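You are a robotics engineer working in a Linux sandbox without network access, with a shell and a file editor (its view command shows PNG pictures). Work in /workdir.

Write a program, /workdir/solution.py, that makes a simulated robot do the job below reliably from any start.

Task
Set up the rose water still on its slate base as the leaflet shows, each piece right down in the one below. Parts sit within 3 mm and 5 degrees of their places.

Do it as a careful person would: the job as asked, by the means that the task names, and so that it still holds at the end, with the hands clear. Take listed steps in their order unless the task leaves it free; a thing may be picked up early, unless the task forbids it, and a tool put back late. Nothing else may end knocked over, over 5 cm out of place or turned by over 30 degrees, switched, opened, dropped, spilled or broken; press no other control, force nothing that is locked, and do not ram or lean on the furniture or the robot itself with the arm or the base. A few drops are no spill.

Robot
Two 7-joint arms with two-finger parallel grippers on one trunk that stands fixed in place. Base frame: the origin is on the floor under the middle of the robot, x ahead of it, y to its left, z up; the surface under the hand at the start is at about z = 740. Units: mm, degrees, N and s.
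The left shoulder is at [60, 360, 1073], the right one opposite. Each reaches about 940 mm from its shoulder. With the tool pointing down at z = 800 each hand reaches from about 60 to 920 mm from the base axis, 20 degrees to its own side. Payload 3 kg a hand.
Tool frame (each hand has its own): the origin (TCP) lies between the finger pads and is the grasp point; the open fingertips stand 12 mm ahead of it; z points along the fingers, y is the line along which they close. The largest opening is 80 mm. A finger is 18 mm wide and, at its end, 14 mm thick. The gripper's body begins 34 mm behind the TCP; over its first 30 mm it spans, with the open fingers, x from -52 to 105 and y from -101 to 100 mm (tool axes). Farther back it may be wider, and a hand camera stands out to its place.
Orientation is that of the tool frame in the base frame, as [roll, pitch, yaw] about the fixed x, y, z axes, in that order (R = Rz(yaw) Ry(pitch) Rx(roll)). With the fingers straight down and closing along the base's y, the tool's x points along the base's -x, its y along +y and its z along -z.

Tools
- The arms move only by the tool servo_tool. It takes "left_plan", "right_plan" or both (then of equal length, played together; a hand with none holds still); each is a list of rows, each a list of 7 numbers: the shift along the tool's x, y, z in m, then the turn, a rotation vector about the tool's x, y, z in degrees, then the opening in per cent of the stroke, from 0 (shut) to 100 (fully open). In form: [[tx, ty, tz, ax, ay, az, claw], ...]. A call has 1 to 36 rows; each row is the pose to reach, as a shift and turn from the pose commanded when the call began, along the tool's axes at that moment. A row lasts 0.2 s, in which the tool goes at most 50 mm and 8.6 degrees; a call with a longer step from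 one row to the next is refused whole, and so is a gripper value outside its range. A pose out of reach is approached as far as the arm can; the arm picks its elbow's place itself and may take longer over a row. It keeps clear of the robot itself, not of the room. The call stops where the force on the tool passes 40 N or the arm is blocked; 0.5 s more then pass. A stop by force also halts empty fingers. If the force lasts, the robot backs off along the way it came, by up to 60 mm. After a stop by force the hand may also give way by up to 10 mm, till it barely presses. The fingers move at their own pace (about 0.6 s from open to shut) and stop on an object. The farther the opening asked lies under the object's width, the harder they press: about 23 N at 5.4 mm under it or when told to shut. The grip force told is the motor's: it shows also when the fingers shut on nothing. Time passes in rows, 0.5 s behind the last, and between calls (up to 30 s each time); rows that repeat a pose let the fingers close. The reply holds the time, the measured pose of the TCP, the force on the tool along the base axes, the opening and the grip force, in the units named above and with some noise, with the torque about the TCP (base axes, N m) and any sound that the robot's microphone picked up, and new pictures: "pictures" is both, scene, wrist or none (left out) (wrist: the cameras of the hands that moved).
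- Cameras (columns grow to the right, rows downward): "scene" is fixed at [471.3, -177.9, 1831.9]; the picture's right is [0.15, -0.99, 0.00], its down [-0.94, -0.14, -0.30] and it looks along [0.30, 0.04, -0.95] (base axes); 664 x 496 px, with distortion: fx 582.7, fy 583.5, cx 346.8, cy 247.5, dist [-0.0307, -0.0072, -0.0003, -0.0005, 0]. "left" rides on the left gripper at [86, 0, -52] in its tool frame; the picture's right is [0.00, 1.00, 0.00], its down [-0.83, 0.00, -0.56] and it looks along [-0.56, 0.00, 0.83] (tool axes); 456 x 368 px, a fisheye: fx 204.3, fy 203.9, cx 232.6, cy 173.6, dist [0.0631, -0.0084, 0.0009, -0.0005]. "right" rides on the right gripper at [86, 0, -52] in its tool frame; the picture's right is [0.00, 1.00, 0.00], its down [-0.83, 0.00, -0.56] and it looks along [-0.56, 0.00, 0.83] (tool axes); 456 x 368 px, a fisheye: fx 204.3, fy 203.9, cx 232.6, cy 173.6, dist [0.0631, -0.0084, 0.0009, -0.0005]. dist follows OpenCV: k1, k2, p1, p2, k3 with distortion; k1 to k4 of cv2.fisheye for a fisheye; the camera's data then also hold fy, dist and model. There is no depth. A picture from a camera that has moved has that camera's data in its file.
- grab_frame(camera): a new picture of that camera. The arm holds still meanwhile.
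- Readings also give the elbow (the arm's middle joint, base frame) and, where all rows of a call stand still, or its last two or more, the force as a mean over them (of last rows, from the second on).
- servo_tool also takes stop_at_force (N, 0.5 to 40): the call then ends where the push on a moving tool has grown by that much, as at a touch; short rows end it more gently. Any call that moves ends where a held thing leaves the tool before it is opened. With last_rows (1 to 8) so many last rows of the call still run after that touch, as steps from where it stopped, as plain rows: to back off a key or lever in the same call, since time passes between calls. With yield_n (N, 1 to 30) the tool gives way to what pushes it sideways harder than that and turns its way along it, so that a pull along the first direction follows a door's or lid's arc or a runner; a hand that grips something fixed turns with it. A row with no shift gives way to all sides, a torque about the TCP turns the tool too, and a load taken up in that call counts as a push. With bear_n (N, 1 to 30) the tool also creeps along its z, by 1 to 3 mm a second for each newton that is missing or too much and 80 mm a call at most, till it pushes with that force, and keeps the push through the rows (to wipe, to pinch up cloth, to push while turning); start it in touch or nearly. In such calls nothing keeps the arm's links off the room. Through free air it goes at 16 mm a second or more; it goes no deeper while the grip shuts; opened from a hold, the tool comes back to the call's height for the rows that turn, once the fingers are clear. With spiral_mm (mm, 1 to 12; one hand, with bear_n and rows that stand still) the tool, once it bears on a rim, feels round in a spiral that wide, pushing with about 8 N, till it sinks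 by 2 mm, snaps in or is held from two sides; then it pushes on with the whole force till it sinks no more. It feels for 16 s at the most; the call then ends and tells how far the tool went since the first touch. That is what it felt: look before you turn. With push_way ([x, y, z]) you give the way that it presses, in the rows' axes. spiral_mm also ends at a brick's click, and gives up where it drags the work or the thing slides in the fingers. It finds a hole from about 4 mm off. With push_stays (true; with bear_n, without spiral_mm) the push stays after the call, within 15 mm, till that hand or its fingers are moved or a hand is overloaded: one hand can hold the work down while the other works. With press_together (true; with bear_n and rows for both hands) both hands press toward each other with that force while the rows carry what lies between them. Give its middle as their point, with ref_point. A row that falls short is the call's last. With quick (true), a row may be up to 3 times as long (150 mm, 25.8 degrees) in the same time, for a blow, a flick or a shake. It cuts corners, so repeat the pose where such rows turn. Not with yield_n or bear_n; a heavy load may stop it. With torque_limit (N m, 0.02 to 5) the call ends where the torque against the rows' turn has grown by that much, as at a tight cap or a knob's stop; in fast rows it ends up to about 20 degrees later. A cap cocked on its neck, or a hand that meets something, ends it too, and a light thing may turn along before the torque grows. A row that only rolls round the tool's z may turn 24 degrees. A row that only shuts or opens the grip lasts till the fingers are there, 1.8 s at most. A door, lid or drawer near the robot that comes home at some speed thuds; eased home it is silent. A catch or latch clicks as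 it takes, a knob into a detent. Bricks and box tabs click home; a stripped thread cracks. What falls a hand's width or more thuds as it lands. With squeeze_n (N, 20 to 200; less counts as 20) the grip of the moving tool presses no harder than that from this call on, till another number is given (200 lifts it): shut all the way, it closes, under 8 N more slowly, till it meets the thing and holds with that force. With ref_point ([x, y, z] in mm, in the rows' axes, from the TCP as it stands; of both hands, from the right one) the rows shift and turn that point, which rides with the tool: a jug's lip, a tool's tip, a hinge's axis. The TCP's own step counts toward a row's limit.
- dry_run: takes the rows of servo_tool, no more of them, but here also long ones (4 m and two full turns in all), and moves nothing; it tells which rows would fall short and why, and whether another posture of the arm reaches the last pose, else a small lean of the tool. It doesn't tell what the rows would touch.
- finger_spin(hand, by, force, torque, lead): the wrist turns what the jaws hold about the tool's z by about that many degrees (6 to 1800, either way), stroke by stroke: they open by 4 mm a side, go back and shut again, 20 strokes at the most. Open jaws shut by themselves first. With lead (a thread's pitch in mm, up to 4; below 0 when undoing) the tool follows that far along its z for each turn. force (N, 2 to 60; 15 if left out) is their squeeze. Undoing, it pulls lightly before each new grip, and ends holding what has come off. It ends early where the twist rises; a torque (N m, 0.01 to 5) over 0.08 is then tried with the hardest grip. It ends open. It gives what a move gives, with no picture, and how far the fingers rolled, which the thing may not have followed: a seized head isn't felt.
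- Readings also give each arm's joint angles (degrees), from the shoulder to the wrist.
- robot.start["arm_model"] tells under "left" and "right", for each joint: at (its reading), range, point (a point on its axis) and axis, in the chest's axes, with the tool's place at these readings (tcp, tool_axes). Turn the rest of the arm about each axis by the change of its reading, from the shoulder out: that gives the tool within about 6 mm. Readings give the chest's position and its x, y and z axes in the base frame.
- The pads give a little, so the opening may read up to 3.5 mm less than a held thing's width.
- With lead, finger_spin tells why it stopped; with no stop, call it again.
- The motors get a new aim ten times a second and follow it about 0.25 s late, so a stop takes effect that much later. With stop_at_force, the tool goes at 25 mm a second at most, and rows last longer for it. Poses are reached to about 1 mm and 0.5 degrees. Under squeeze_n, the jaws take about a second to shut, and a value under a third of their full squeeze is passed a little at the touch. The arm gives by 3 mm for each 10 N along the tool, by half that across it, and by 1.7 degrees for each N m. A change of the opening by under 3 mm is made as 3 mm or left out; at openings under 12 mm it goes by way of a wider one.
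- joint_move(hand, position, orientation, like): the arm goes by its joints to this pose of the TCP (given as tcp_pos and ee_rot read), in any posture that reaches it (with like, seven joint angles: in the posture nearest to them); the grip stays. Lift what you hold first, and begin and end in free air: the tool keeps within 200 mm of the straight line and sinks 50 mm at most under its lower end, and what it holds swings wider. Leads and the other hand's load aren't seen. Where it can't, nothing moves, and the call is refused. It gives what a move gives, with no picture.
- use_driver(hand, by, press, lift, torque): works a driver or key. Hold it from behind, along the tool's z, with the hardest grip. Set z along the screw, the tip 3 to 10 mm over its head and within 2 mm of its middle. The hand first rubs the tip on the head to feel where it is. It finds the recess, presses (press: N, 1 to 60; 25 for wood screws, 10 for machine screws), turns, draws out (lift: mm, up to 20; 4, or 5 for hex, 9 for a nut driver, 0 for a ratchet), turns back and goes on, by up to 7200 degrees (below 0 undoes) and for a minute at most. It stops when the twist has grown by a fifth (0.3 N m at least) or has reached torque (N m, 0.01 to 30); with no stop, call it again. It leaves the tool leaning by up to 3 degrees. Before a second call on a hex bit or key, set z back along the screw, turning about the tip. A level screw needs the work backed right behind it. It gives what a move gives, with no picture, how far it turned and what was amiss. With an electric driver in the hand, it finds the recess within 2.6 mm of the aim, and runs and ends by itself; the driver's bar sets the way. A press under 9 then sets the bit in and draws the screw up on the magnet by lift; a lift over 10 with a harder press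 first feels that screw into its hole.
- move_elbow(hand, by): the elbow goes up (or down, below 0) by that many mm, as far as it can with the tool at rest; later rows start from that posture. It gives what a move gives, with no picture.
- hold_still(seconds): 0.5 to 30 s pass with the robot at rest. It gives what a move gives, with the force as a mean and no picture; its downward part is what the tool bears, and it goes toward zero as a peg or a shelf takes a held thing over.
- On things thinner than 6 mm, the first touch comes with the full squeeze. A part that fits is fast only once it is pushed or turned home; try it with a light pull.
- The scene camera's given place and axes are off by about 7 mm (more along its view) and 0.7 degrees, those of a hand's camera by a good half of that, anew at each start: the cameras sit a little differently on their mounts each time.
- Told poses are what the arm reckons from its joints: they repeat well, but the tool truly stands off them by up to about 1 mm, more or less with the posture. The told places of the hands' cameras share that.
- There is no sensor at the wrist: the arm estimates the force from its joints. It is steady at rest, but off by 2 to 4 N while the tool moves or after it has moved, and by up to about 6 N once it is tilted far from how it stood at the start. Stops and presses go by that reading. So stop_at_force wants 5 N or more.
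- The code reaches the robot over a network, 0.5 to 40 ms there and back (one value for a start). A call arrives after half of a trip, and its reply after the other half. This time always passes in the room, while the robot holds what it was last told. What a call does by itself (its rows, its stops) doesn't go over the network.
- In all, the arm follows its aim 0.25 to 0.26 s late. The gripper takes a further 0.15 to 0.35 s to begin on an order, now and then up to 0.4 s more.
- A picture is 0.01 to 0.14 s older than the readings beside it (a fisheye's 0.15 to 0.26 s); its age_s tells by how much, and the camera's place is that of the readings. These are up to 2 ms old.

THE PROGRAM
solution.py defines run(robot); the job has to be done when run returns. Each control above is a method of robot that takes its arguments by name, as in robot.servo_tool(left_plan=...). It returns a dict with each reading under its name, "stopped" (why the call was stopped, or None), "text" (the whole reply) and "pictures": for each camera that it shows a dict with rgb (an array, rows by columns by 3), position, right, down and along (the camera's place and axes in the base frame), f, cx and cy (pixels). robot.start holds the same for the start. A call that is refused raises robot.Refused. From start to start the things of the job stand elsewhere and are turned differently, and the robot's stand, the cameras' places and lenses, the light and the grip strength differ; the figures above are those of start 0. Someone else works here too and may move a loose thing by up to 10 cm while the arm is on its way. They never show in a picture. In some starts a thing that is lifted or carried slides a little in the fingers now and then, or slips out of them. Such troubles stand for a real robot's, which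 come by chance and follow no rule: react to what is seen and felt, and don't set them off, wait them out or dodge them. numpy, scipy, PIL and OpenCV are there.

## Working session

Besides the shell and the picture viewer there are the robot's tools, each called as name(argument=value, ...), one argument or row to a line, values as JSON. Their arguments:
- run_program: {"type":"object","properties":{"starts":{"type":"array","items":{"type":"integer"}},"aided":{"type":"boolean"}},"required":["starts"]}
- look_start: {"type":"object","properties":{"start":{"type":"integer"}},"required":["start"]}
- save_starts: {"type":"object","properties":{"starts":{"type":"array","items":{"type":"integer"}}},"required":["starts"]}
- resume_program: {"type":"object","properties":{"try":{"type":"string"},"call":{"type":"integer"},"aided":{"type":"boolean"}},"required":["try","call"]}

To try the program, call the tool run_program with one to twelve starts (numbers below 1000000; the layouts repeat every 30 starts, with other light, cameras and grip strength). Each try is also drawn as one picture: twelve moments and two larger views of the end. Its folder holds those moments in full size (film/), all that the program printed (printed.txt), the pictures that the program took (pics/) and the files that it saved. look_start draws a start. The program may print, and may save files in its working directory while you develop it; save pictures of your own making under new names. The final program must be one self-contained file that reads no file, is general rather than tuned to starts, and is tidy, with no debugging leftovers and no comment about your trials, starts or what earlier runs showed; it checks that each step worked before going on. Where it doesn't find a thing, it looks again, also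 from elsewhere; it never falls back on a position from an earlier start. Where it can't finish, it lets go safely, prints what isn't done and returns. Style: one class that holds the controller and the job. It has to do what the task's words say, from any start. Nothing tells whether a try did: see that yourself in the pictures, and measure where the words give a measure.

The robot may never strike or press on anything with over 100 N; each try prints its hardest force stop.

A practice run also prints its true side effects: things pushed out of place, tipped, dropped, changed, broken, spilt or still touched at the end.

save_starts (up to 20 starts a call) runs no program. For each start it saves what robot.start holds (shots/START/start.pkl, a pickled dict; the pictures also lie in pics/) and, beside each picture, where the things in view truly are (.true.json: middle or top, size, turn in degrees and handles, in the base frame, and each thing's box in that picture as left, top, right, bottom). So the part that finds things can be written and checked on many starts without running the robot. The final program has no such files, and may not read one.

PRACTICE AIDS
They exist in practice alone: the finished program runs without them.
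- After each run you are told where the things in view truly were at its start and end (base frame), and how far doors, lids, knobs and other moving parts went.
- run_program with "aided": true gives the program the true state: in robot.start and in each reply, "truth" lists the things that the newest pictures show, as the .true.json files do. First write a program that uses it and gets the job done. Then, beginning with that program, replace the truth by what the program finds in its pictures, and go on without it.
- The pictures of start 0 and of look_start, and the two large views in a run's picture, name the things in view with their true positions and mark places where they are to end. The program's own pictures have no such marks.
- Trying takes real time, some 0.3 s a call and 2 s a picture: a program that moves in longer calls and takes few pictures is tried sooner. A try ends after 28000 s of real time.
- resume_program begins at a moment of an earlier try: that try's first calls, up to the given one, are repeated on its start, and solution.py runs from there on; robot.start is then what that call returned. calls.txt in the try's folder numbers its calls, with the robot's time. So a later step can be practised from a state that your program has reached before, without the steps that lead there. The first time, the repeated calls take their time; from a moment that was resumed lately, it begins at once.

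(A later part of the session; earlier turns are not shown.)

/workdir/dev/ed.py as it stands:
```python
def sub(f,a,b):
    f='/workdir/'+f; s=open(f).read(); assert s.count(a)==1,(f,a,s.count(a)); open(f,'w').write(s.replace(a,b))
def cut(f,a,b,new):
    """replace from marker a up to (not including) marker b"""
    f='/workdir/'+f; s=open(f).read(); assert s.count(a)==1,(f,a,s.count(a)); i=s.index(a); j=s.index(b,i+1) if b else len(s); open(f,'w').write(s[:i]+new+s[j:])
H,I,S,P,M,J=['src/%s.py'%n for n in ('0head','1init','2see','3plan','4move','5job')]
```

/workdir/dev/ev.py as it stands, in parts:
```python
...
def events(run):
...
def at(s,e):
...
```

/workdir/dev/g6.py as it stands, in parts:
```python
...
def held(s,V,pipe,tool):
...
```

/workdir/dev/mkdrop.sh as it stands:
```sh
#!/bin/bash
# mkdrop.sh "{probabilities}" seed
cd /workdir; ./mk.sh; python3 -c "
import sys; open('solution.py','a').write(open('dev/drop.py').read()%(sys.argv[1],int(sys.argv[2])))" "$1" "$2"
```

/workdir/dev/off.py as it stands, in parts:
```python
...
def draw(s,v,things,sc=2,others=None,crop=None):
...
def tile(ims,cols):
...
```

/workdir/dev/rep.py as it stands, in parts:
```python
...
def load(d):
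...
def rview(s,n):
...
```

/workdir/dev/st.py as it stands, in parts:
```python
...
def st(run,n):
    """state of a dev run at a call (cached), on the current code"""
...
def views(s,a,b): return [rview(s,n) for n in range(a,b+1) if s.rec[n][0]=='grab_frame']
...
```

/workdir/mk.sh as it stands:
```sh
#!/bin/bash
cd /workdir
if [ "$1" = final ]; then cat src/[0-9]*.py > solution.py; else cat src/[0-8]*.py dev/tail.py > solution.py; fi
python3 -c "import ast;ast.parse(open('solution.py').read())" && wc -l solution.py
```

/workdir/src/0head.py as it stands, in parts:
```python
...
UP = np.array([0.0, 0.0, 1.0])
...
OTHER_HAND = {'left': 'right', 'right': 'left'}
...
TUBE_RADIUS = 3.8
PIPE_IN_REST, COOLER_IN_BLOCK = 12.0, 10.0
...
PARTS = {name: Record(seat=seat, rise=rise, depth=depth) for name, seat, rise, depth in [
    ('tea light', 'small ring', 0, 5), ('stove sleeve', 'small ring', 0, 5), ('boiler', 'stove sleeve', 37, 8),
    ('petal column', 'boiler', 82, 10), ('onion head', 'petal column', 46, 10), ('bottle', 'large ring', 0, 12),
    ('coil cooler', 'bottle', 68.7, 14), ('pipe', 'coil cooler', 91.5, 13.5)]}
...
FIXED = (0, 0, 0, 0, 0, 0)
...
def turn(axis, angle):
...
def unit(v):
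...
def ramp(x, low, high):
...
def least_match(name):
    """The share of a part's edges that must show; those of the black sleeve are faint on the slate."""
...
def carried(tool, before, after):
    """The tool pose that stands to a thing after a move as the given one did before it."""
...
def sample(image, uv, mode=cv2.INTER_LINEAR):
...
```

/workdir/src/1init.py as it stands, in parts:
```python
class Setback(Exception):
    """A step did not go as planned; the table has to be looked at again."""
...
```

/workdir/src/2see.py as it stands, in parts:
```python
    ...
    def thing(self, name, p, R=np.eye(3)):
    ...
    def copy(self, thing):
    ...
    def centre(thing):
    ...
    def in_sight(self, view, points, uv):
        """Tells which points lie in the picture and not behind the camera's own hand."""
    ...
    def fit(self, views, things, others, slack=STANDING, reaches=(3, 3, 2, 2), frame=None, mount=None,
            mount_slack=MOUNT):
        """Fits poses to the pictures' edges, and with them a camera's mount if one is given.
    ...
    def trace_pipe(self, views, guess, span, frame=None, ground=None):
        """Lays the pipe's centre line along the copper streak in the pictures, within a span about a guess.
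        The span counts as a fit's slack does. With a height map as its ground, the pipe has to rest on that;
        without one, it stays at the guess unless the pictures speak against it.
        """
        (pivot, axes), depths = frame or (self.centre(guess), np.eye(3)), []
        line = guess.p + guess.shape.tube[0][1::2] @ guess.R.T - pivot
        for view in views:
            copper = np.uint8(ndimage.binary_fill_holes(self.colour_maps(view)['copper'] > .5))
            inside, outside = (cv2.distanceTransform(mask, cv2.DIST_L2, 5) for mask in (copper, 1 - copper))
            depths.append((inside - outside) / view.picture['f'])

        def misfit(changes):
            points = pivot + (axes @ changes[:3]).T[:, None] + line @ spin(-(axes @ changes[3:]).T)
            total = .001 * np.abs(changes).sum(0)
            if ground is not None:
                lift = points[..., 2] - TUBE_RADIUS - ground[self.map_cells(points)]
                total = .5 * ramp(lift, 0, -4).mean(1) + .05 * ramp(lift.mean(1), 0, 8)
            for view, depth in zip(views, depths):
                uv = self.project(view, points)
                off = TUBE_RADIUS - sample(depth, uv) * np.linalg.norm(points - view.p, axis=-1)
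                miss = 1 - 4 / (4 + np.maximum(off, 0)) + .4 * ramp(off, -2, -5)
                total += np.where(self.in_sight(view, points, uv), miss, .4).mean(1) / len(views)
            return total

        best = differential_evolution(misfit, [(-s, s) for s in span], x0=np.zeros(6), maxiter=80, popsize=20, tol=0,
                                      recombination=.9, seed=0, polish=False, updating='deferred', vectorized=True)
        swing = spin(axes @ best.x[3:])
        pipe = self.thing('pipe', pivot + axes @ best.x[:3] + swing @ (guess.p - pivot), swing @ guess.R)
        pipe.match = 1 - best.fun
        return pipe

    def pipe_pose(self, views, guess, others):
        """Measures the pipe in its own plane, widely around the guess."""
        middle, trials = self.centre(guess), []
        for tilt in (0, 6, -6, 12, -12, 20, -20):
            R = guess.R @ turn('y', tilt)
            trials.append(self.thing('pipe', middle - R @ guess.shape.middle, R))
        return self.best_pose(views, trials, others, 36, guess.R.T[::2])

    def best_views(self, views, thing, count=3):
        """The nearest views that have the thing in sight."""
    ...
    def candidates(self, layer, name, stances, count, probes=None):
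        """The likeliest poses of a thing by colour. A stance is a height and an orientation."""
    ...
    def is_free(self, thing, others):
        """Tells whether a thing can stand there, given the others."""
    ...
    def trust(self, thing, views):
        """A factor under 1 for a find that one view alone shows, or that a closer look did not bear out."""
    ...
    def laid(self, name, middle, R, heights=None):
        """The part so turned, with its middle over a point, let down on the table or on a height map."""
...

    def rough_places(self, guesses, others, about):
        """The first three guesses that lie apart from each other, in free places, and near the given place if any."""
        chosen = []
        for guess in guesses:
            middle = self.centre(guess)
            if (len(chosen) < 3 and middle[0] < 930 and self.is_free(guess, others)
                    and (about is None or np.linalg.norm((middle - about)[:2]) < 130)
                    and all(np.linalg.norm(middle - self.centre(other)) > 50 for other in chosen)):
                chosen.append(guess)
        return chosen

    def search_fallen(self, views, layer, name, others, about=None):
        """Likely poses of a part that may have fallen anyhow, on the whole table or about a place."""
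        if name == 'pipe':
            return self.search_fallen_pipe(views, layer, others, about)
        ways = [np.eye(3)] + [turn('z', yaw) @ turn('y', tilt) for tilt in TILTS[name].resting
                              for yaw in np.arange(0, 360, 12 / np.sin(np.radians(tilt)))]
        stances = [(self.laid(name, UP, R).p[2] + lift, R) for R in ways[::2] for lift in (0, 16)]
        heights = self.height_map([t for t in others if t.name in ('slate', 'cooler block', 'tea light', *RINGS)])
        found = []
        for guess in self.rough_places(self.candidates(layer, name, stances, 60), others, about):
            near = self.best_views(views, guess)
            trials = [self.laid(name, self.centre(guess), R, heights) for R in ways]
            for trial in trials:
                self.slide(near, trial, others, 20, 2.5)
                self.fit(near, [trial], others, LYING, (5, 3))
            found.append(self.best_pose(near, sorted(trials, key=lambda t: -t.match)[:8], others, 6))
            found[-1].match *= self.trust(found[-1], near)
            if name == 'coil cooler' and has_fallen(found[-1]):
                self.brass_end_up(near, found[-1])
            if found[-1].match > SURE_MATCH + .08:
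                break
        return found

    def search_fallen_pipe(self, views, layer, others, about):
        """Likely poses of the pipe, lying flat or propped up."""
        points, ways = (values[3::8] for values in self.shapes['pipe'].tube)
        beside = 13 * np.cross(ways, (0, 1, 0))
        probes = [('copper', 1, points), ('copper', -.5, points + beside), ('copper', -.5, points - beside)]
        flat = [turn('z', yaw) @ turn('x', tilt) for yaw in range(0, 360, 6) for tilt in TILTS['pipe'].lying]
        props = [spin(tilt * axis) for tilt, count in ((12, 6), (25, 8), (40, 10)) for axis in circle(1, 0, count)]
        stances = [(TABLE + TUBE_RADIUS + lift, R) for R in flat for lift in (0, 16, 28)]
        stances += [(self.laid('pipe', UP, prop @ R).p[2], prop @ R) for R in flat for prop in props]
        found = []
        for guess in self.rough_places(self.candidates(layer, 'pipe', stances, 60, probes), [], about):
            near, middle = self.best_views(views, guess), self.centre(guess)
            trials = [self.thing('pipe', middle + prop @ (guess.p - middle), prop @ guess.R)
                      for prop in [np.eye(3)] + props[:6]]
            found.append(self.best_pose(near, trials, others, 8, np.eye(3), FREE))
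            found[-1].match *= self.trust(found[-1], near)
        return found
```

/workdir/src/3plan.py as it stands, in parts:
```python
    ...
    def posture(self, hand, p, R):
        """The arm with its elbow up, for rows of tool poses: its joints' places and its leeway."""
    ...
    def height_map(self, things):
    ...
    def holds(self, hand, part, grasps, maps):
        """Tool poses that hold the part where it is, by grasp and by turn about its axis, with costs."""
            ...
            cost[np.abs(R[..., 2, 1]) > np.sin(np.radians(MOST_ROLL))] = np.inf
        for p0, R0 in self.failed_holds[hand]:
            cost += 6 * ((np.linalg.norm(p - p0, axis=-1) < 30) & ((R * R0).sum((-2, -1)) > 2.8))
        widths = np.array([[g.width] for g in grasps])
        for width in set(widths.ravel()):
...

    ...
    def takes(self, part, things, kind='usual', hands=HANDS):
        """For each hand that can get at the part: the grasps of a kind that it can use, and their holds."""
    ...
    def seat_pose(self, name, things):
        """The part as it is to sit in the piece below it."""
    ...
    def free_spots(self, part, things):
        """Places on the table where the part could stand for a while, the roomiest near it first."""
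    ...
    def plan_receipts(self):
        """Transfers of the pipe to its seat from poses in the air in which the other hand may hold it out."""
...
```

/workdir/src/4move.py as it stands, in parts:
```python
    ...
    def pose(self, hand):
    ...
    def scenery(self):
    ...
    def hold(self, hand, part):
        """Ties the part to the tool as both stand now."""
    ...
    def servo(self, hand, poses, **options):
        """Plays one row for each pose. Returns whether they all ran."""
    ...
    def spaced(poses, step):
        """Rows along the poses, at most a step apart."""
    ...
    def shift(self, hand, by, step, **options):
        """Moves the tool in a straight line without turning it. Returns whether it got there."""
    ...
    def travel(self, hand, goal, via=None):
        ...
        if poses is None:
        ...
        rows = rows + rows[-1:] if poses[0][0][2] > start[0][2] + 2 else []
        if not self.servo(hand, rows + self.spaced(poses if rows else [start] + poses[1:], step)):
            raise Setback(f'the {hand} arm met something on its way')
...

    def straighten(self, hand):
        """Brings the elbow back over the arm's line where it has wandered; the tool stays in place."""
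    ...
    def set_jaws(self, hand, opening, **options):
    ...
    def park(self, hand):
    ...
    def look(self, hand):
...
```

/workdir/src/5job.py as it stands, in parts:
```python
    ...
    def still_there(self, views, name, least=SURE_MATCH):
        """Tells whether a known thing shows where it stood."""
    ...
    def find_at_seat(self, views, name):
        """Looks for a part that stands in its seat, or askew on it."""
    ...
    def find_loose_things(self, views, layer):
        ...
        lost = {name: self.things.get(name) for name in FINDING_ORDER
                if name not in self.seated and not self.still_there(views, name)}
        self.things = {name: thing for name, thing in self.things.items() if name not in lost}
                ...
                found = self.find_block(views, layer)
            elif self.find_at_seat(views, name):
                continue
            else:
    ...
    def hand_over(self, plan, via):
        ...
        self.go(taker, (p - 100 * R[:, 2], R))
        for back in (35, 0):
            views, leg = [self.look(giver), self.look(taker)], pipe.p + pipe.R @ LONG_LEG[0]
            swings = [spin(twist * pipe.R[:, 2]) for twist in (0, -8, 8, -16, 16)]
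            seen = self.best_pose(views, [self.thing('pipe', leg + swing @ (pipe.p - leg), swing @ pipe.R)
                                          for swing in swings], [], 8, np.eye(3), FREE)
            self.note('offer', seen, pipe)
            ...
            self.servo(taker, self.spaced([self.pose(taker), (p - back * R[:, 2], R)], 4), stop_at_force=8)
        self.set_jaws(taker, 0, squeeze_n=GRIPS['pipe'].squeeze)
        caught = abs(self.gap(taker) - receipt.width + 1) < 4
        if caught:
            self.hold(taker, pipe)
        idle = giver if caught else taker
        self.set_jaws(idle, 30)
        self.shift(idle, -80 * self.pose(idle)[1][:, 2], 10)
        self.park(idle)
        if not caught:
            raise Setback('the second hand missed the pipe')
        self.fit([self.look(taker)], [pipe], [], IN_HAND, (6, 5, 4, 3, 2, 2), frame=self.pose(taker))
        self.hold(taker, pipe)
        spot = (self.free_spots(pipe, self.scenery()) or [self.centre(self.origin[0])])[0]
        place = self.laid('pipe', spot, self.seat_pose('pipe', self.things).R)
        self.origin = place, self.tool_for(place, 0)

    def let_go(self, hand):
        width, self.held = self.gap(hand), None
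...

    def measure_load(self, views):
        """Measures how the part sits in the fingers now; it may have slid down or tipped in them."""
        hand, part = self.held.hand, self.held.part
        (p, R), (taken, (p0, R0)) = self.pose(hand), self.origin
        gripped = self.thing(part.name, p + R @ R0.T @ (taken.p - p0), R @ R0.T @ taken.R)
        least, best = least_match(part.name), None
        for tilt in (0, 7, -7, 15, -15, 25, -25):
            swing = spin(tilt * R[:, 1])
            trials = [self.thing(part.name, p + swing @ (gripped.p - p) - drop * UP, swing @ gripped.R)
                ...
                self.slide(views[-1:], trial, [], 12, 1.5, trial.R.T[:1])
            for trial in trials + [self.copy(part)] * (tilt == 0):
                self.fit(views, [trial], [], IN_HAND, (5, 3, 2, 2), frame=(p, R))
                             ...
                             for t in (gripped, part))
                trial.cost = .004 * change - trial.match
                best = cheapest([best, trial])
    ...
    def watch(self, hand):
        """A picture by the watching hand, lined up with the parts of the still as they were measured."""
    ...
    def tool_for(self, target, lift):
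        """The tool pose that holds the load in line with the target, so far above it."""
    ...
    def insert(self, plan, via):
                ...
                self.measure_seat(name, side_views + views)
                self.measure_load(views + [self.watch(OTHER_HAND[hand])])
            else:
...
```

```bash
cd /workdir/dev; cat > e_.py <<'E'
from ed import *
sub(S,"""            depths.append((inside - outside) / view.picture['f'])
""","""            depths.append(np.dstack([inside - outside, ndimage.maximum_filter(inside, 11)]) / view.picture['f'])
""")
sub(S,"""                off = TUBE_RADIUS - sample(depth, uv) * np.linalg.norm(points - view.p, axis=-1)
                miss = 1 - 4 / (4 + np.maximum(off, 0)) + .4 * ramp(off, -2, -5)
                total += np.where(self.in_sight(view, points, uv), miss, .4).mean(1) / len(views)
""","""                inset, girth = np.moveaxis(sample(depth, uv), -1, 0) * np.linalg.norm(points - view.p, axis=-1)
                miss = np.maximum(1 - 4 / np.maximum(4 + TUBE_RADIUS - inset, 4), .55 * ramp(girth - TUBE_RADIUS, 2, 4))
                total += np.where(self.in_sight(view, points, uv), miss, .55).mean(1) / len(views)
""")
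sub(S,"total = .001 * np","total = .0005 * np")
E
python3 e_.py; python3 g6.py; cat > g7.py <<'E'
from g6 import *
from ev import events,at
s=new()
for f in sorted(glob.glob('/tmp/ev/*.pkl')):
    run=f.split('/')[-1][:-4]; E=events(run); s.rec=load('/workdir/runs/'+run)
    P=[e for e in E if e['name']=='pipe']
    for i,e in enumerate(P):
        if e['tag']=='load' and i+1<len(P) and P[i+1]['tag']=='press':
            at(s,e); ns=[n for n in range(e['n']-4,e['n']+1) if s.rec[n][0]=='grab_frame'][-2:]; V=[rview(s,n) for n in ns]
            still=[s.things[n] for n in list(PARTS)[:-1]]; V[1].mount=V[1].mount.copy(); s.fit(V[1:],still[2:],still,FIXED,(4,3,2,2),mount=V[1].mount)
            g=s.things['pipe']; acc=s.thing('pipe',e['p'],e['R']); f,ed=held(s,V,g,V[0].tool)
            tips=lambda t:(t.shape.tube[0][[0,-1]]@t.R.T+t.p)
            d=lambda t:((tips(t)-tips(acc))@acc.R).round(1).ravel()
            print(run,e['n'],'prev',d(g),'trace',d(f),'%.2f'%f.match,'edge',d(ed),'m %.2f/%.2f'%(ed.match,e['match']),'press z %.1f'%(P[i+1]['p'][2]-916.2))
E
python3 g7.py
```

```text
024_start3 260 3 [676.0, 6.0, 752.0] 70
    [674.93   6.52 750.33] tilt 66 m 0.86 col 0.85
    [672.32  11.42 766.56] tilt 107 m 0.73 col 0.65
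    [794.98 322.07 838.42] tilt 24 m 0.40 col 0.58
    [820.48 361.2  802.16] tilt 59 m 0.40 col 0.57
    [714.86  13.06 759.69] tilt 89 m 0.59 col 0.57
    [712.23  24.37 759.62] tilt 89 m 0.59 col 0.55
024_start7 241 3 [685.0, -14.0, 754.0] 72
    [683.91 -13.61 755.21] tilt 77 m 0.76 col 0.78
    [749.12 232.68 838.42] tilt 1 m 0.42 col 0.68
    [757.64 301.38 770.69] tilt 50 m 0.40 col 0.62
    [865.5  265.75 797.33] tilt 56 m 0.45 col 0.62
    [1093.09    7.12  816.14] tilt 70 m 0.41 col 0.60
    [871.75 277.08 790.32] tilt 55 m 0.45 col 0.57
024_start7 425 3 [620.0, -188.0, 744.0] 90
    [ 620.34 -187.88  744.92] tilt 93 m 0.80 col 0.69
    [756.13 135.33 809.26] tilt 8 m 0.40 col 0.65
    [721.74  79.55 837.43] tilt 58 m 0.40 col 0.64
    [ 893.91 -241.48  830.78] tilt 6 m 0.40 col 0.63
    [ 811.65 -244.06  838.28] tilt 26 m 0.40 col 0.62
    [1021.41 -256.45  817.31] tilt 58 m 0.40 col 0.61
024_start9 253 3 [751.0, -216.0, 809.0] 3
    [745.89   9.86 832.08] tilt 23 m 0.40 col 0.61
    [748.55  89.41 817.27] tilt 34 m 0.40 col 0.59
    [930.4  157.16 804.34] tilt 20 m 0.40 col 0.57
    [847.28 212.47 764.83] tilt 32 m 0.40 col 0.57
    [862.11 117.43 810.5 ] tilt 56 m 0.40 col 0.56
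    [897.76 285.14 747.97] tilt 90 m 0.42 col 0.55
024_start5 673 3 [682.0, -32.0, 744.0] 90
    [679.36 -32.11 743.82] tilt 90 m 0.85 col 0.84
    [696.65   6.59 743.81] tilt 90 m 0.58 col 0.48
    [686.44  11.61 743.84] tilt 90 m 0.58 col 0.48
    [ 936.9  -233.32  806.35] tilt 9 m 0.40 col 0.47
    [1018.01 -129.69  843.34] tilt 8 m 0.37 col 0.44
    [ 921.34 -241.37  831.77] tilt 24 m 0.40 col 0.44
024_start5 238 2 [735.0, 117.0, 1004.0] 8
    [ 732.28  121.16 1003.8 ] 1.0 [ 731.96  118.16 1002.08] tilt 7 m 0.70 | edge [ 732.43  118.04 1002.14] tilt 7 m 0.76
024_start7 314 2 [769.0, 87.0, 1002.0] 12
    [ 764.85   84.86 1000.72] 1.0 [ 768.37   88.47 1003.48] tilt 12 m 0.62 | edge [ 768.47   88.36 1004.28] tilt 12 m 0.72
024_start9 422 2 [773.0, 12.0, 1011.0] 2
    [ 774.72   10.04 1003.3 ] 1.0 [ 773.25   12.4  1010.59] tilt 2 m 0.64 | edge [ 773.24   12.29 1010.3 ] tilt 2 m 0.77
024_start7 526 2 [764.0, 90.0, 1003.0] 1
    [ 764.18   89.97 1004.16] 1.0 [764.78  87.86 990.7 ] tilt 10 m 0.54 | edge [764.59  87.91 992.05] tilt 10 m 0.36
018_start0 224 prev [ 0.6 -0.1 -1.6  0.5 -0.3 -1.6] trace [ 0.5 -1.8 -0.4  0.5 -6.1 -0.1] 0.65 edge [ 0.3 -1.8 -0.3  0.7 -5.8  0.9] m 0.65/0.78 press z 1.5
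018_start14 175 prev [-0.9  0.2 -1.  -0.7  0.2 -0.4] trace [ 0.1  5.  -0.   0.4  2.5  0.7] 0.68 edge [0.3 4.9 0.1 0.3 2.4 0.2] m 0.69/0.70 press z 0.9
018_start19 199 prev [-1.1  1.3 -1.3 -1.1  0.6 -1.4] trace [-0.3  0.9 -0.5  0.4  1.3  1. ] 0.65 edge [-0.   0.5 -0.1  0.4  1.4  0.9] m 0.76/0.77 press z 1.4
018_start4 215 prev [ 0.1  0.5  0.1  0.4 -0.1  0.6] trace [0.3 7.1 0.7 0.4 5.4 1. ] 0.69 edge [0.4 7.1 0.4 0.6 5.7 0.9] m 0.77/0.82 press z -0.0
021_start20 201 prev [1.4 0.4 0.1 1.8 1.1 1.1] trace [-0.5  1.1 -1.6  0.5 -2.3  1.1] 0.60 edge [-0.2  1.1 -1.3  1.  -1.7  1.6] m 0.58/0.50 press z -1.5
021_start21 290 prev [-0.5  0.4 -1.4 -0.5  0.8 -1.3] trace [-0.3  0.5  0.3 -0.8 -3.1 -0.7] 0.67 edge [-0.1  0.5  0.3 -0.7 -2.7 -0.8] m 0.80/0.70 press z 1.0
021_start22 186 prev [-3.3 -0.9 -1.8 -2.8 -1.2 -0.7] trace [ 0.4 -2.5 -0.2  0.  -4.  -1.2] 0.67 edge [ 0.2 -2.3  0.3  0.  -3.  -0. ] m 0.75/0.76 press z 0.5
021_start23 181 prev [-2.4  0.1 -1.8 -2.4  0.4 -1.8] trace [ 0.5  1.5 -0.2  0.9  1.9  0.8] 0.53 edge [0.4 1.5 0.  0.6 2.  0.3] m 0.73/0.74 press z 1.0
021_start24 185 prev [-2.4  0.3 -0.4 -2.2  0.7  0.2] trace [ 1.2  3.8 -0.5  1.2  4.2 -0.4] 0.68 edge [ 0.8  3.8 -0.1  0.9  3.9  0.1] m 0.71/0.74 press z -0.2
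021_start26 212 prev [ 0.4 -0.3  0.9  0.1 -0.1  0.2] trace [  1.5  -0.6  -1.3  -4.2  -3.4 -12.9] 0.58 edge [  1.3  -0.4  -0.5  -4.5  -3.5 -12.5] m 0.52/0.55 press z -1.0
```

```bash
cd /workdir/dev; cat > g8.py <<'E'
from st import *
s=st('024_start5',673)
for n in range(673,689):
    nm,kw,r=s.rec[n]
    if nm=='grab_frame': continue
    p,R=np.array(r['right_tcp_pos']),turn('xyz',r['right_ee_rot']); a=s.posture('right',p,R)
    print(n,nm,p,R[:,2],r['right_joint angles'],'elbow',r['right_elbow'],'model',a.elbow.round(),a.wrist.round(),'F',r['right_contact_force'],str(r['stopped'])[:60])
print({k:t.p.round() for k,t in s.things.items()})
E
python3 g8.py; ls ../runs/024_start5/film
```

```text
674 servo_tool [ 451.  -371.  1090.4] [-0.   -0.01 -1.  ] [0.1, -28.5, -1.4, 144.3, -1.1, 64.3, 0.5] elbow [-17.8, -362.0, 1390.1] model [ -19. -357. 1390.] [ 363. -368. 1297.] F [0.7, -2.2, 0.7] None
675 servo_tool [ 592.4   -6.7 1082.8] [ 0.62  0.08 -0.78] [19.0, 4.0, 15.1, 122.7, -45.3, 24.7, -70.0] elbow [148.7, -307.1, 1383.1] model [  87. -230. 1383.] [ 415.  -80. 1200.] F [1.3, 0.0, 0.7] None
676 servo_tool [ 660.2  167.9 1082.9] [ 0.22  0.81 -0.55] [-13.7, 59.0, 69.5, 92.3, -35.9, 15.8, -158.5] elbow [356.0, -353.1, 1211.2] model [ 333. -346. 1298.] [ 550.  -20. 1140.] F [3.6, 1.0, -3.6] None
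677 joint_move [ 660.5  167.4 1083.1] [ 0.22  0.81 -0.55] [-8.1, 48.2, 60.6, 94.4, -3.4, 12.1, -180.4] elbow [329.9, -326.1, 1253.0] model [ 333. -346. 1298.] [ 550.  -20. 1140.] F [1.8, 2.6, -3.1] None
679 servo_tool [657.8 163.4 996.7] [ 0.23  0.8  -0.55] [-7.1, 55.8, 58.0, 97.1, -7.6, 4.5, -182.4] elbow [352.0, -326.0, 1214.2] model [ 353. -331. 1268.] [ 546.  -23. 1054.] F [1.8, -0.2, -1.7] stopped in row 25 (right hand): the force on the tool change
680 servo_tool [657.9 163.  996.6] [ 0.24  0.8  -0.55] [-7.1, 55.8, 57.9, 97.2, -7.8, 4.3, -182.2] elbow [351.9, -326.0, 1215.0] model [ 353. -330. 1268.] [ 546.  -23. 1053.] F [2.3, -0.2, -1.9] stopped in row 5 (right hand): the force on the tool changed
681 servo_tool [ 658.5  163.1 1055.7] [ 0.23  0.8  -0.55] [-8.9, 50.7, 60.5, 96.5, -7.5, 9.0, -178.7] elbow [338.0, -330.9, 1242.1] model [ 337. -342. 1292.] [ 546.  -24. 1112.] F [2.4, 1.3, -2.9] None
682 servo_tool [ 516.  -198.2 1063.3] [ 0.12 -0.29 -0.95] [87.8, -18.6, -58.1, 129.9, -36.9, 68.4, -17.2] elbow [128.0, -422.2, 1385.9] model [  50. -279. 1398.] [ 419. -188. 1266.] F [-0.8, 0.1, 0.2] None
683 servo_tool [ 486.1 -275.3 1061. ] [-0.02 -0.17 -0.98] [75.4, -30.1, -54.9, 135.8, -34.4, 72.4, 4.1] elbow [96.0, -491.1, 1369.8] model [  38. -326. 1399.] [ 408. -269. 1272.] F [0.6, 1.7, -0.3] stopped in row 6 (right hand): the arm was blocked (forearm 
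684 servo_tool [ 485.3 -275.6 1061.1] [-0.02 -0.18 -0.98] [75.2, -30.2, -54.6, 136.0, -34.5, 72.5, 4.5] elbow [95.0, -491.0, 1369.8] model [  38. -325. 1399.] [ 408. -269. 1272.] F [1.3, 0.6, -0.1] stopped in row 2 (right hand): the arm was blocked; the comm
685 servo_tool [ 483.9 -276.4 1060.3] [-0.03 -0.18 -0.98] [74.9, -30.1, -54.5, 136.1, -34.3, 72.6, 5.1] elbow [93.9, -490.9, 1369.9] model [  37. -326. 1399.] [ 407. -270. 1272.] F [1.4, 0.1, 0.4] stopped in row 2 (right hand): the arm was blocked (forearm 
686 servo_tool [ 482.4 -277.  1059.5] [-0.03 -0.18 -0.98] [74.6, -30.1, -54.3, 136.3, -34.1, 72.7, 5.8] elbow [93.8, -491.0, 1371.0] model [  37. -326. 1399.] [ 407. -270. 1271.] F [0.7, 2.2, -1.0] stopped in row 2 (right hand): the arm was blocked; the comm
687 servo_tool [ 481.1 -277.5 1059.1] [-0.03 -0.18 -0.98] [74.3, -30.1, -54.0, 136.5, -34.1, 72.6, 6.4] elbow [92.9, -489.9, 1370.9] model [  36. -326. 1399.] [ 405. -270. 1271.] F [0.1, 2.1, -1.7] stopped in row 2 (right hand): the arm was blocked (forearm 
688 servo_tool [ 480.3 -278.2 1058.5] [-0.03 -0.18 -0.98] [74.0, -30.2, -53.7, 136.7, -34.1, 72.6, 7.2] elbow [92.1, -490.0, 1371.1] model [  35. -326. 1399.] [ 405. -271. 1270.] F [0.7, 1.3, -1.1] stopped in row 2 (right hand): the arm was blocked (forearm 
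{'slate': array([729., 123., 740.]), 'leaflet': array([ 962., -181.,  740.]), 'small ring': array([676., 136., 756.]), 'large ring': array([791., 108., 756.]), 'boiler': array([676., 135., 793.]), 'coil cooler': array([791., 108., 825.]), 'onion head': array([675., 134., 921.]), 'rose': array([644., 702., 740.]), 'petal column': array([675., 136., 875.]), 'pipe rest': array([938., 580., 740.]), 'tea light': array([676., 136., 756.]), 'bottle': array([792., 109., 756.]), 'glass dome': array([800., 657., 740.]), 'cooler block': array([630., -84., 740.]), 'stove sleeve': array([674., 136., 756.]), 'pipe': array([709., 147., 813.])}
00_0s.png
01_36s.png
02_86s.png
03_131s.png
04_191s.png
05_267s.png
06_340s.png
07_474s.png
08_653s.png
09_851s.png
10_946s.png
11_1077s.png
```

View /workdir/runs/024_start5/film.png

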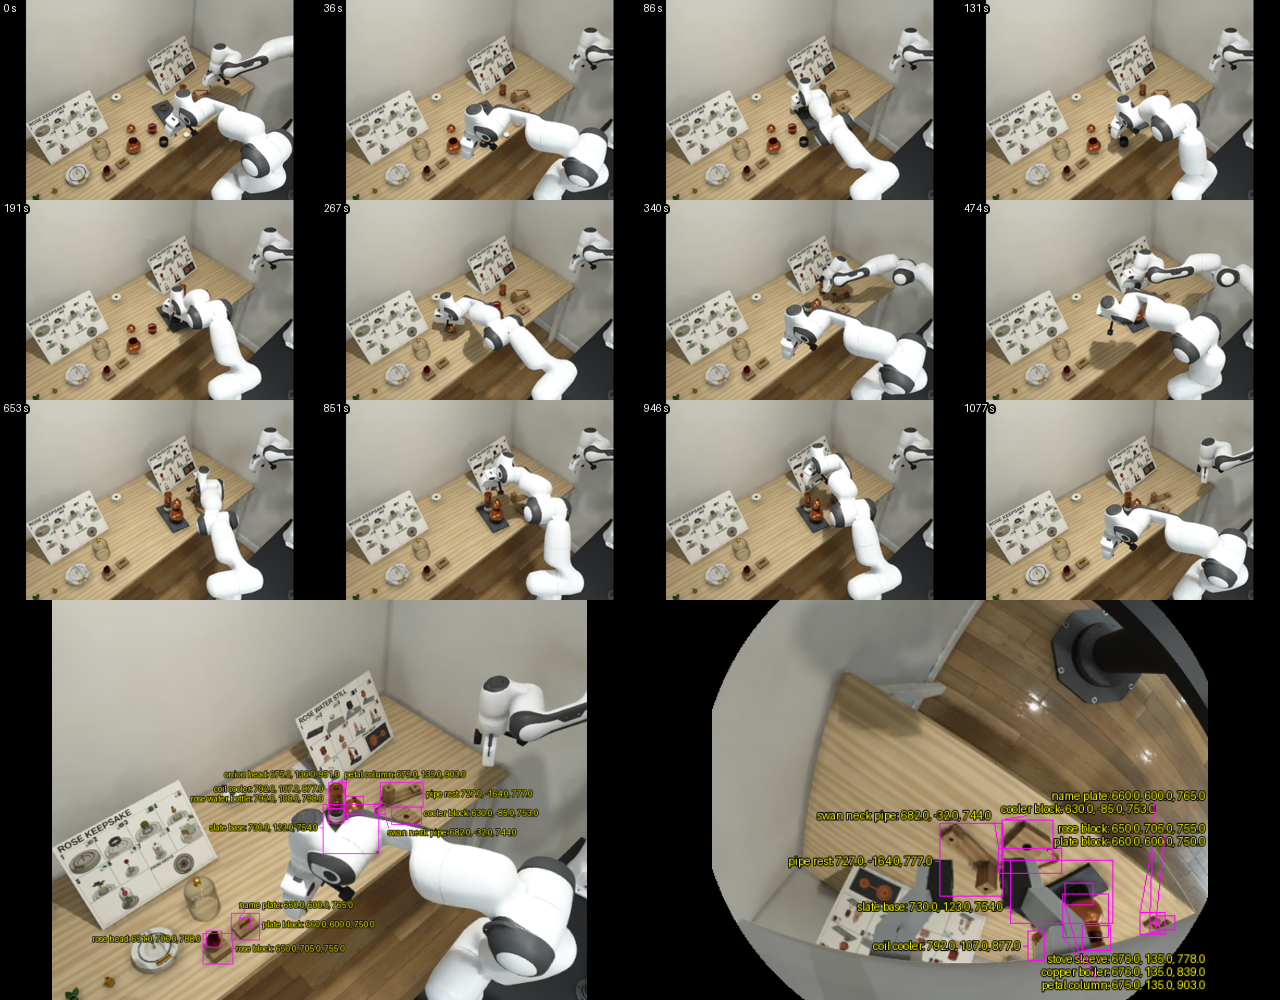

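```bash
cd /workdir/dev; cat > e_.py <<'E'
from ed import *
sub(S,"pipe.match = 1 - best.fun","pipe.match = .8 - best.fun")
sub(S,"""    def pipe_pose(self""",'''    def trace_held_pipe(self, views):
        """The held pipe as the pictures show it; it can slide through the fingers and roll in them."""
        pipe, (p, R) = self.copy(self.held.part), self.pose(self.held.hand)
        points, ways = (values @ pipe.R.T for values in pipe.shape.tube)
        k = np.linalg.norm(points + pipe.p - p, axis=1).argmin()
        pipe.p += R[:, 1] * ((p - pipe.p - points[k]) @ R[:, 1])
        aside = unit(np.cross(ways[k], R[:, 1]))
        frame = pipe.p + points[k], np.c_[ways[k], np.cross(aside, ways[k]), aside]
        return self.trace_pipe(views, pipe, (15, 1.5, 10, 25, 25, 6), frame)

    def pipe_pose(self''')
cut(S,"    def rough_places","    def search_fallen(",'''    def rough_places(self, guesses, others, about, count=3):
        """The first few guesses that lie apart from each other, in free places, and near the given place if any."""
        chosen = []
        for guess in guesses:
            middle = self.centre(guess)
            if (middle[0] < 930 and self.is_free(guess, others)
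                    and (about is None or np.linalg.norm((middle - about)[:2]) < 130)
                    and all(np.linalg.norm(middle - self.centre(other)) > 50 for other in chosen)):
                chosen.append(guess)
        return chosen[:count]

''')
cut(S,"    def search_fallen_pipe",None,'''    def search_fallen_pipe(self, views, layer, others, about):
        """Likely poses of the pipe, lying flat, propped up or back in its rest."""
        points, ways = (values[3::8] for values in self.shapes['pipe'].tube)
        beside = 13 * np.cross(ways, (0, 1, 0))
        probes = [('copper', 1, points), ('copper', -.5, points + beside), ('copper', -.5, points - beside)]
        turns = [turn('z', yaw) @ turn('x', tilt) for yaw in range(0, 360, 10) for tilt in range(-120, 121, 30)]
        stances = [(self.laid('pipe', UP, R).p[2] + lift, R) for R in turns for lift in (0, 12, 26)]
        guesses = self.rough_places(self.candidates(layer, 'pipe', stances, 60, probes), [], about, 8)
        guesses += [self.thing('pipe', t.p + PIPE_IN_REST * UP, t.R) for t in others if t.name == 'pipe rest']
        ground, found = self.height_map([self.things['slate']]), []
        for guess in guesses:
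            near = self.best_views(views, guess)
            for _ in range(2 if near else 0):
                guess = self.trace_pipe(near, guess, (30,) * 6, ground=ground)
                guess.match *= self.trust(guess, near)
                found.append(guess)
        return found

''')
sub(J,"""                if name not in self.seated and not self.still_there(views, name)}""","""                if name not in self.seated and (name in self.last_places or not self.still_there(views, name))}""")
sub(J,"""            elif self.find_at_seat(views, name):
""","""            elif self.find_at_seat(views, name) or name == 'pipe' and name in self.last_places:
""")
cut(J,"        for back in (35, 0):","        self.set_jaws(taker, 0","""        for back in (35, 0):
            self.measure_load([self.look(giver), self.look(taker)], widely=True)
            p, R = carried(receipt.take, receipt.part, pipe)
            self.servo(taker, self.spaced([self.pose(taker), (p - back * R[:, 2], R)], 4), stop_at_force=8)
""")
cut(J,"        if caught:\n","    def let_go","""        if caught:
            self.hold(taker, pipe)
            spot = (self.free_spots(pipe, self.scenery()) or [self.centre(self.origin[0])])[0]
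            place = self.laid('pipe', spot, self.seat_pose('pipe', self.things).R)
            self.origin = place, self.tool_for(place, 0)
        idle = giver if caught else taker
        self.set_jaws(idle, 60)
        self.shift(idle, -80 * self.pose(idle)[1][:, 2], 10)
        self.measure_load([self.look(hand) for hand in (OTHER_HAND[idle], idle)], widely=True)
        self.park(idle)
        if not caught:
            raise Setback('the second hand missed the pipe')

""")
sub(J,'''    def measure_load(self, views):
        """Measures how the part sits in the fingers now; it may have slid down or tipped in them."""
''','''    def measure_load(self, views, widely=False):
        """Measures how the part sits in the fingers now; it may have slid down or tipped in them.

        Widely, it also allows for a pipe that has rolled in them.
        """
''')
sub(J,"""        least, best = least_match(part.name), None
""","""        least, best = least_match(part.name), None
        guesses = [self.copy(part)] + ([self.trace_held_pipe(views)] if widely else [])
""")
sub(J,"for trial in trials + [self.copy(part)] * (tilt == 0):","for trial in trials + guesses * (tilt == 0):")
sub(J,"trial.cost = .004 * change - trial.match","trial.cost = (.001 if widely else .004) * change - trial.match")
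sub(J,"self.measure_load(views + [self.watch(OTHER_HAND[hand])])","self.measure_load(views + [self.watch(OTHER_HAND[hand])], widely=count > 1)")
sub(P,"""        for p0, R0 in self.failed_holds[hand]:
            cost += 6 * ((np.linalg.norm(p - p0, axis=-1) < 30) & ((R * R0).sum((-2, -1)) > 2.8))
""","""        failures = sum((np.linalg.norm(p - p0, axis=-1) < 30) & ((R * R0).sum((-2, -1)) > 2.8)
                       for p0, R0 in self.failed_holds[hand])
        cost += np.where(failures > 2, np.inf, 8 * failures)
""")
cut(M,"        if not self.servo(hand, rows + self.spaced(poses if","    def straighten","""        rows += self.spaced(poses if rows else [start] + poses[1:], step)
        count = 15 if not carrying and abs(self.reading[hand + '_joint angles'][2]) > 25 else len(rows)
        for first in range(0, len(rows), count):
            clear = self.servo(hand, rows[first:first + count])
            arrived = np.linalg.norm(self.pose(hand)[0] - rows[:first + count][-1][0]) < 6
            if not carrying and (arrived if clear else 'blocked' in self.reading['stopped']):
                self.straighten(hand)
            if not clear:
                raise Setback(f'the {hand} arm met something on its way')
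        return arrived

""")
E
python3 e_.py; cd ..;  dev/mkdrop.sh "{'pipe':1}" 1
```

```text
1953 solution.py
```

run_program(
  starts=[3,5,7,9],
  aided=true,
)

```text
start 3: the program ran to its end; ended at 528 s after 276 calls; force stops 0; side effects: none; picture: runs/025_start3/film.png
truly, at the start (base frame, mm): slate base middle [745.0, 105.0, 754.0], turned -90.0 degrees; tea light middle [577.0, 286.0, 748.0], turned -159.0 degrees; stove sleeve middle [619.0, 110.0, 762.0], turned 34.0 degrees; copper boiler middle [684.0, 352.0, 786.0], turned 50.0 degrees; petal column middle [876.0, 175.0, 768.0], turned -159.0 degrees; onion head middle [864.0, 345.0, 770.0], turned -87.0 degrees; rose water bottle middle [583.0, -222.0, 782.0], turned 87.0 degrees; coil cooler middle [885.0, 67.0, 792.0], turned -103.0 degrees; swan neck pipe middle [726.0, -175.0, 802.0], turned -96.0 degrees; cooler block middle [630.0, -85.0, 753.0], turned -90.0 degrees; pipe rest middle [726.0, -174.0, 777.0], turned -96.0 degrees
truly, at the end (base frame, mm): slate base middle [745.0, 105.0, 754.0], turned -90.0 degrees; stove sleeve middle [746.0, 160.0, 778.0], turned 34.0 degrees; copper boiler middle [746.0, 159.0, 839.0], turned 50.0 degrees; petal column middle [745.0, 159.0, 903.0], turned -159.0 degrees; onion head middle [746.0, 159.0, 951.0], turned -87.0 degrees; rose water bottle middle [745.0, 40.0, 798.0], turned 87.0 degrees; coil cooler middle [746.0, 40.0, 877.0], turned -104.0 degrees; swan neck pipe middle [746.0, 99.0, 966.0], turned -90.0 degrees; name plate middle [660.0, 600.0, 765.0], turned -90.0 degrees; rose head middle [651.0, 706.0, 788.0], turned -50.0 degrees; plate block middle [660.0, 600.0, 750.0], turned -90.0 degrees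; rose block middle [650.0, 705.0, 755.0], turned -90.0 degrees
Setback: test drop of the pipe at [657.  14. 825.].
remaining []

start 5: the program ran to its end; ended at 494 s after 264 calls; force stops 0; side effects: none; picture: runs/025_start5/film.png
truly, at the start (base frame, mm): slate base middle [764.0, 134.0, 754.0], turned -13.0 degrees; tea light middle [550.0, 161.0, 748.0], turned 140.0 degrees; stove sleeve middle [603.0, 314.0, 762.0], turned 94.0 degrees; copper boiler middle [698.0, 482.0, 786.0], turned -165.0 degrees; petal column middle [727.0, 306.0, 768.0], turned 103.0 degrees; onion head middle [833.0, 406.0, 770.0], turned -146.0 degrees; rose water bottle middle [570.0, 34.0, 782.0], turned 128.0 degrees; coil cooler middle [841.0, -84.0, 792.0], turned -23.0 degrees; swan neck pipe middle [727.0, -160.0, 802.0], turned -105.0 degrees; cooler block middle [630.0, -85.0, 753.0], turned -90.0 degrees; pipe rest middle [727.0, -160.0, 777.0], turned -105.0 degrees
truly, at the end (base frame, mm): slate base middle [735.0, 158.0, 754.0], turned -12.0 degrees; stove sleeve middle [682.0, 169.0, 778.0], turned 94.0 degrees; copper boiler middle [681.0, 168.0, 839.0], turned -165.0 degrees; petal column middle [681.0, 169.0, 903.0], turned 102.0 degrees; onion head middle [681.0, 168.0, 951.0], turned -146.0 degrees; rose water bottle middle [799.0, 145.0, 798.0], turned 129.0 degrees; coil cooler middle [799.0, 145.0, 877.0], turned 13.0 degrees; swan neck pipe middle [741.0, 158.0, 966.0], turned -10.0 degrees; rose head middle [651.0, 706.0, 788.0], turned -50.0 degrees; name plate middle [660.0, 600.0, 765.0], turned -90.0 degrees; plate block middle [660.0, 600.0, 750.0], turned -90.0 degrees; rose block middle [650.0, 705.0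, 755.0], turned -90.0 degrees
Setback: test drop of the pipe at [ 726. -140.  787.].
remaining []

start 7: the program ran to its end; ended at 1510 s after 822 calls; force stops 0; side effects: none; picture: runs/025_start7/film.png
truly, at the start (base frame, mm): slate base middle [764.0, 93.0, 754.0], turned -87.0 degrees; tea light middle [599.0, 122.0, 748.0], turned 83.0 degrees; stove sleeve middle [609.0, 214.0, 762.0], turned -29.0 degrees; copper boiler middle [677.0, 348.0, 786.0], turned -138.0 degrees; petal column middle [914.0, 206.0, 768.0], turned 118.0 degrees; onion head middle [834.0, 339.0, 770.0], turned -81.0 degrees; rose water bottle middle [648.0, -158.0, 782.0], turned -24.0 degrees; coil cooler middle [619.0, 1.0, 802.0], turned -99.0 degrees; swan neck pipe middle [791.0, -180.0, 802.0], turned -83.0 degrees; pipe rest middle [791.0, -179.0, 777.0], turned -83.0 degrees; cooler block middle [619.0, 1.0, 753.0], turned -99.0 degrees; name plate middle [660.0, 600.0, 765.0], turned -90.0 degrees; plate block middle [660.0, 600.0, 750.0], turned -90.0 degrees; leaflet middle [1048.0, -114.0, 873.0], turned -77.0 degrees
truly, at the end (base frame, mm): slate base middle [764.0, 93.0, 754.0], turned -87.0 degrees; stove sleeve middle [762.0, 148.0, 778.0], turned -29.0 degrees; copper boiler middle [762.0, 148.0, 839.0], turned -138.0 degrees; petal column middle [763.0, 148.0, 903.0], turned 118.0 degrees; onion head middle [762.0, 147.0, 951.0], turned -79.0 degrees; rose water bottle middle [767.0, 28.0, 798.0], turned -24.0 degrees; coil cooler middle [767.0, 28.0, 877.0], turned -99.0 degrees; swan neck pipe middle [718.0, -9.0, 752.0], turned -109.0 degrees; rose head middle [651.0, 706.0, 788.0], turned -50.0 degrees; name plate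 middle [660.0, 600.0, 765.0], turned -90.0 degrees; plate block middle [660.0, 600.0, 750.0], turned -90.0 degrees; rose block middle [650.0, 705.0, 755.0], turned -90.0 degrees
Setback: test drop of the pipe at [653.   9. 823.].
Setback: no way was found to move the pipe.
Setback: no way was found to move the pipe.
Setback: no way was found to move the pipe.
Setback: not found: pipe.
Setback: no way was found to move the pipe.
Setback: not found: pipe.
Setback: not found: pipe.
Setback: not found: pipe.
Setback: not found: pipe.
Setback: not found: pipe.
Setback: not found: pipe.
Setback: not found: pipe.
Setback: not found: pipe.
remaining ['pipe']

start 9: the program ran to its end; ended at 436 s after 255 calls; force stops 0; side effects: none; picture: runs/025_start9/film.png
truly, at the start (base frame, mm): slate base middle [776.0, 10.0, 754.0], turned -90.0 degrees; tea light middle [667.0, 21.0, 748.0], turned -79.0 degrees; stove sleeve middle [622.0, 133.0, 762.0], turned -92.0 degrees; copper boiler middle [641.0, 381.0, 786.0], turned 104.0 degrees; petal column middle [630.0, 209.0, 768.0], turned -90.0 degrees; onion head middle [732.0, 247.0, 770.0], turned -105.0 degrees; rose water bottle middle [575.0, -36.0, 782.0], turned -149.0 degrees; coil cooler middle [833.0, -180.0, 792.0], turned -99.0 degrees; swan neck pipe middle [750.0, -218.0, 802.0], turned -98.0 degrees; cooler block middle [630.0, -185.0, 753.0], turned -90.0 degrees; name plate middle [660.0, 500.0, 765.0], turned -90.0 degrees; plate block middle [660.0, 500.0, 750.0], turned -90.0 degrees; rose head middle [651.0, 606.0, 788.0], turned -50.0 degrees; glass dome middle [800.0, 555.0, 822.0], turned -90.0 degrees; pipe rest middle [750.0, -218.0, 777.0], turned -98.0 degrees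; rose block middle [650.0, 605.0, 755.0], turned -90.0 degrees
truly, at the end (base frame, mm): slate base middle [776.0, 10.0, 754.0], turned -90.0 degrees; stove sleeve middle [776.0, 64.0, 778.0], turned -92.0 degrees; copper boiler middle [777.0, 64.0, 839.0], turned 105.0 degrees; petal column middle [777.0, 65.0, 903.0], turned -90.0 degrees; onion head middle [776.0, 65.0, 951.0], turned -102.0 degrees; rose water bottle middle [776.0, -55.0, 798.0], turned -149.0 degrees; coil cooler middle [776.0, -55.0, 877.0], turned -99.0 degrees; swan neck pipe middle [776.0, 4.0, 966.0], turned -90.0 degrees; rose head middle [651.0, 606.0, 788.0], turned -50.0 degrees; name plate middle [660.0, 500.0, 765.0], turned -90.0 degrees; plate block middle [660.0, 500.0, 750.0], turned -90.0 degrees; rose block middle [650.0, 605.0, 755.0], turned -90.0 degrees; cooler block middle [630.0, -185.0, 753.0], turned -90.0 degrees
Setback: the onion head was gone when the fingers came down.
Setback: test drop of the pipe at [ 737. -206.  786.].
remaining []
```

```bash
cd /workdir; for k in 3 7; do echo == $k; awk '/test drop/{f=1} f' runs/025_start$k/log.txt | grep -v ' there \| watch \| seat \|rose' | cut -c1-130 | head -22; done; cd dev; cat > g9.py <<'E'
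from st import *
n=int([l for l in open('/workdir/runs/025_start7/log.txt') if 'no way' in l][0].split('/')[0])
s=st('025_start7',n); V=views(s,n-8,n)[-3:]; t=s.things['pipe']
cv2.imwrite('/tmp/a.png',tile([draw(s,v,[t],2.5,None,(s.centre(t),90)) for v in V],3))
now=list(s.things.values())
for kind in ('any','giving'): print(kind,{h:(len(g),x[2].min()) for h,(g,x) in s.takes(t,now,kind).items()})
print(len(s.plan_receipts()), len(s.part_grasps['pipe']))
E
python3 g9.py
```

```text
== 3
192/69  344s !! test drop of the pipe at [657.  14. 825.]
197/70  353s !! truth swan neck pipe [680.0, -24.0, 752.0] tilt 69
218/80  387s pipe   close  [610.2 93.5 744.1] m0.08 axis [28.8 -49.6 -0.2]
218/80  387s pipe   close  [726.5 -182.5 794.6] m0.16 axis [-29.3 -24.9 42.5]
218/80  387s pipe   close  [693.2 -194.4 819.3] m0.20 axis [-5.4 -30.9 47.9]
218/80  387s pipe   fallen [654.6 -63.8 734.3] m0.63 axis [30.1 44.3 20.3]
218/80  387s pipe   plan   [654.6 -63.8 734.3] left lean -10 cost 32.3 yaw -128->-88 [580.0 -409.3 743.8]
222/81  410s pipe   hover  d[-1.2 1.6 -0.0] r[0.0 0.0 0.4] m0.72 n232
224/82  418s pipe   low    d[0.5 -0.5 -0.0] r[-0.0 -0.0 1.3] m0.64 n161
226/83  419s pipe   grip   d[0.9 -0.6 0.1] r[-0.0 0.0 0.1] m0.32 n168 at[654.3 -62.7 734.5] gap 7.0 79.9 F 31 0
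232/83  437s pipe   plan   [580.0 -409.3 743.8] right lean -20 cost 17.6 yaw 89->123 
236/84  453s pipe   hover  d[4.1 1.0 0.0] r[0.0 0.0 2.3] m0.71 n233
238/85  460s pipe   low    d[0.1 4.5 0.0] r[0.0 -0.0 1.1] m0.75 n56
240/86  462s pipe   grip   d[0.0 0.0 0.0] r[0.0 0.0 -0.0] m0.30 n17 at[584.1 -408.4 743.8] gap 21.6 6.8 F 0 31
245/88  473s pipe   load   d[0.0 0.1 2.5] r[-0.2 -0.1 -0.0] m0.80 n205
248/90  478s pipe   load   d[-0.2 0.4 0.7] r[-0.2 -0.1 -0.0] m0.73 n194
254/92  486s pipe   load   d[-0.4 2.2 0.3] r[1.1 0.9 0.5] m0.78 n261
266/96  509s pipe   load   d[-1.1 -0.9 0.6] r[-0.4 1.5 -0.7] m0.73 n314
268/96  517s pipe   press  d[0.4 -0.1 0.3] r[-0.3 0.1 0.1] m0.30 n17
270/98  517s pipe   load   d[0.0 0.8 0.3] r[0.5 0.0 -0.1] m0.61 n307
274/100  521s pipe   placed d[1.8 0.2 0.5] r[-0.4 -0.6 -0.0] m0.79 n383 at[746.6 99.8 916.7]
cpu 47 {'left': [-0.37, -0.48, -8.58, -0.62, 0.13, 0.12], 'right': [0.47, -2.33, 4.74, -0.59, -0.25, 0.09]}
== 7
182/66  311s !! test drop of the pipe at [653.   9. 823.]
186/67  319s !! truth swan neck pipe [718.0, -9.0, 752.0] tilt 90
209/77  354s pipe   close  [733.8 81.0 799.6] m0.21 axis [7.9 -2.9 56.7]
209/77  354s pipe   close  [761.5 -209.3 781.9] m0.13 axis [0.0 -0.4 57.3]
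209/77  354s pipe   close  [729.5 -242.8 802.8] m0.20 axis [13.4 25.1 49.7]
209/77  354s pipe   fallen [765.7 -27.1 754.5] m0.57 axis [-53.4 20.7 -2.7]
209/77  354s !! no way was found to move the pipe
234/88  404s pipe   close  [720.3 103.6 786.9] m0.18 axis [27.9 -5.6 49.7]
234/88  404s pipe   close  [758.1 -207.3 781.6] m0.14 axis [4.0 -2.3 57.1]
234/88  404s pipe   close  [723.8 -227.3 773.0] m0.20 axis [12.0 -8.7 55.4]
243/91  426s pipe   close  [748.0 -156.9 744.0] m0.20 axis [1.3 57.3 -0.1]
243/91  426s pipe   close  [764.5 -171.1 789.3] m0.20 axis [19.2 -25.0 47.8]
243/91  426s pipe   close  [763.1 -170.7 790.1] m0.20 axis [20.1 -24.7 47.6]
243/91  426s pipe   fallen [766.0 -24.5 752.7] m0.60 axis [-54.0 19.0 -1.1]
243/91  426s !! no way was found to move the pipe
273/102  480s pipe   close  [802.4 83.3 796.2] m0.16 axis [-53.7 18.5 -7.7]
273/102  480s pipe   close  [772.6 -205.1 783.0] m0.13 axis [-11.1 -5.0 56.0]
273/102  480s pipe   close  [753.5 -225.7 807.5] m0.20 axis [-16.1 -3.7 54.9]
281/105  500s pipe   close  [729.2 -3.3 827.9] m0.37 axis [-39.0 16.7 -38.5]
281/105  500s pipe   close  [769.0 -184.9 771.5] m0.20 axis [14.5 -27.5 48.2]
281/105  500s pipe   close  [769.0 -184.9 771.5] m0.20 axis [14.5 -27.5 48.2]
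281/105  500s pipe   fallen [765.6 -24.5 752.9] m0.52 axis [-54.0 19.2 -1.3]
any {}
giving {}
29 328
```

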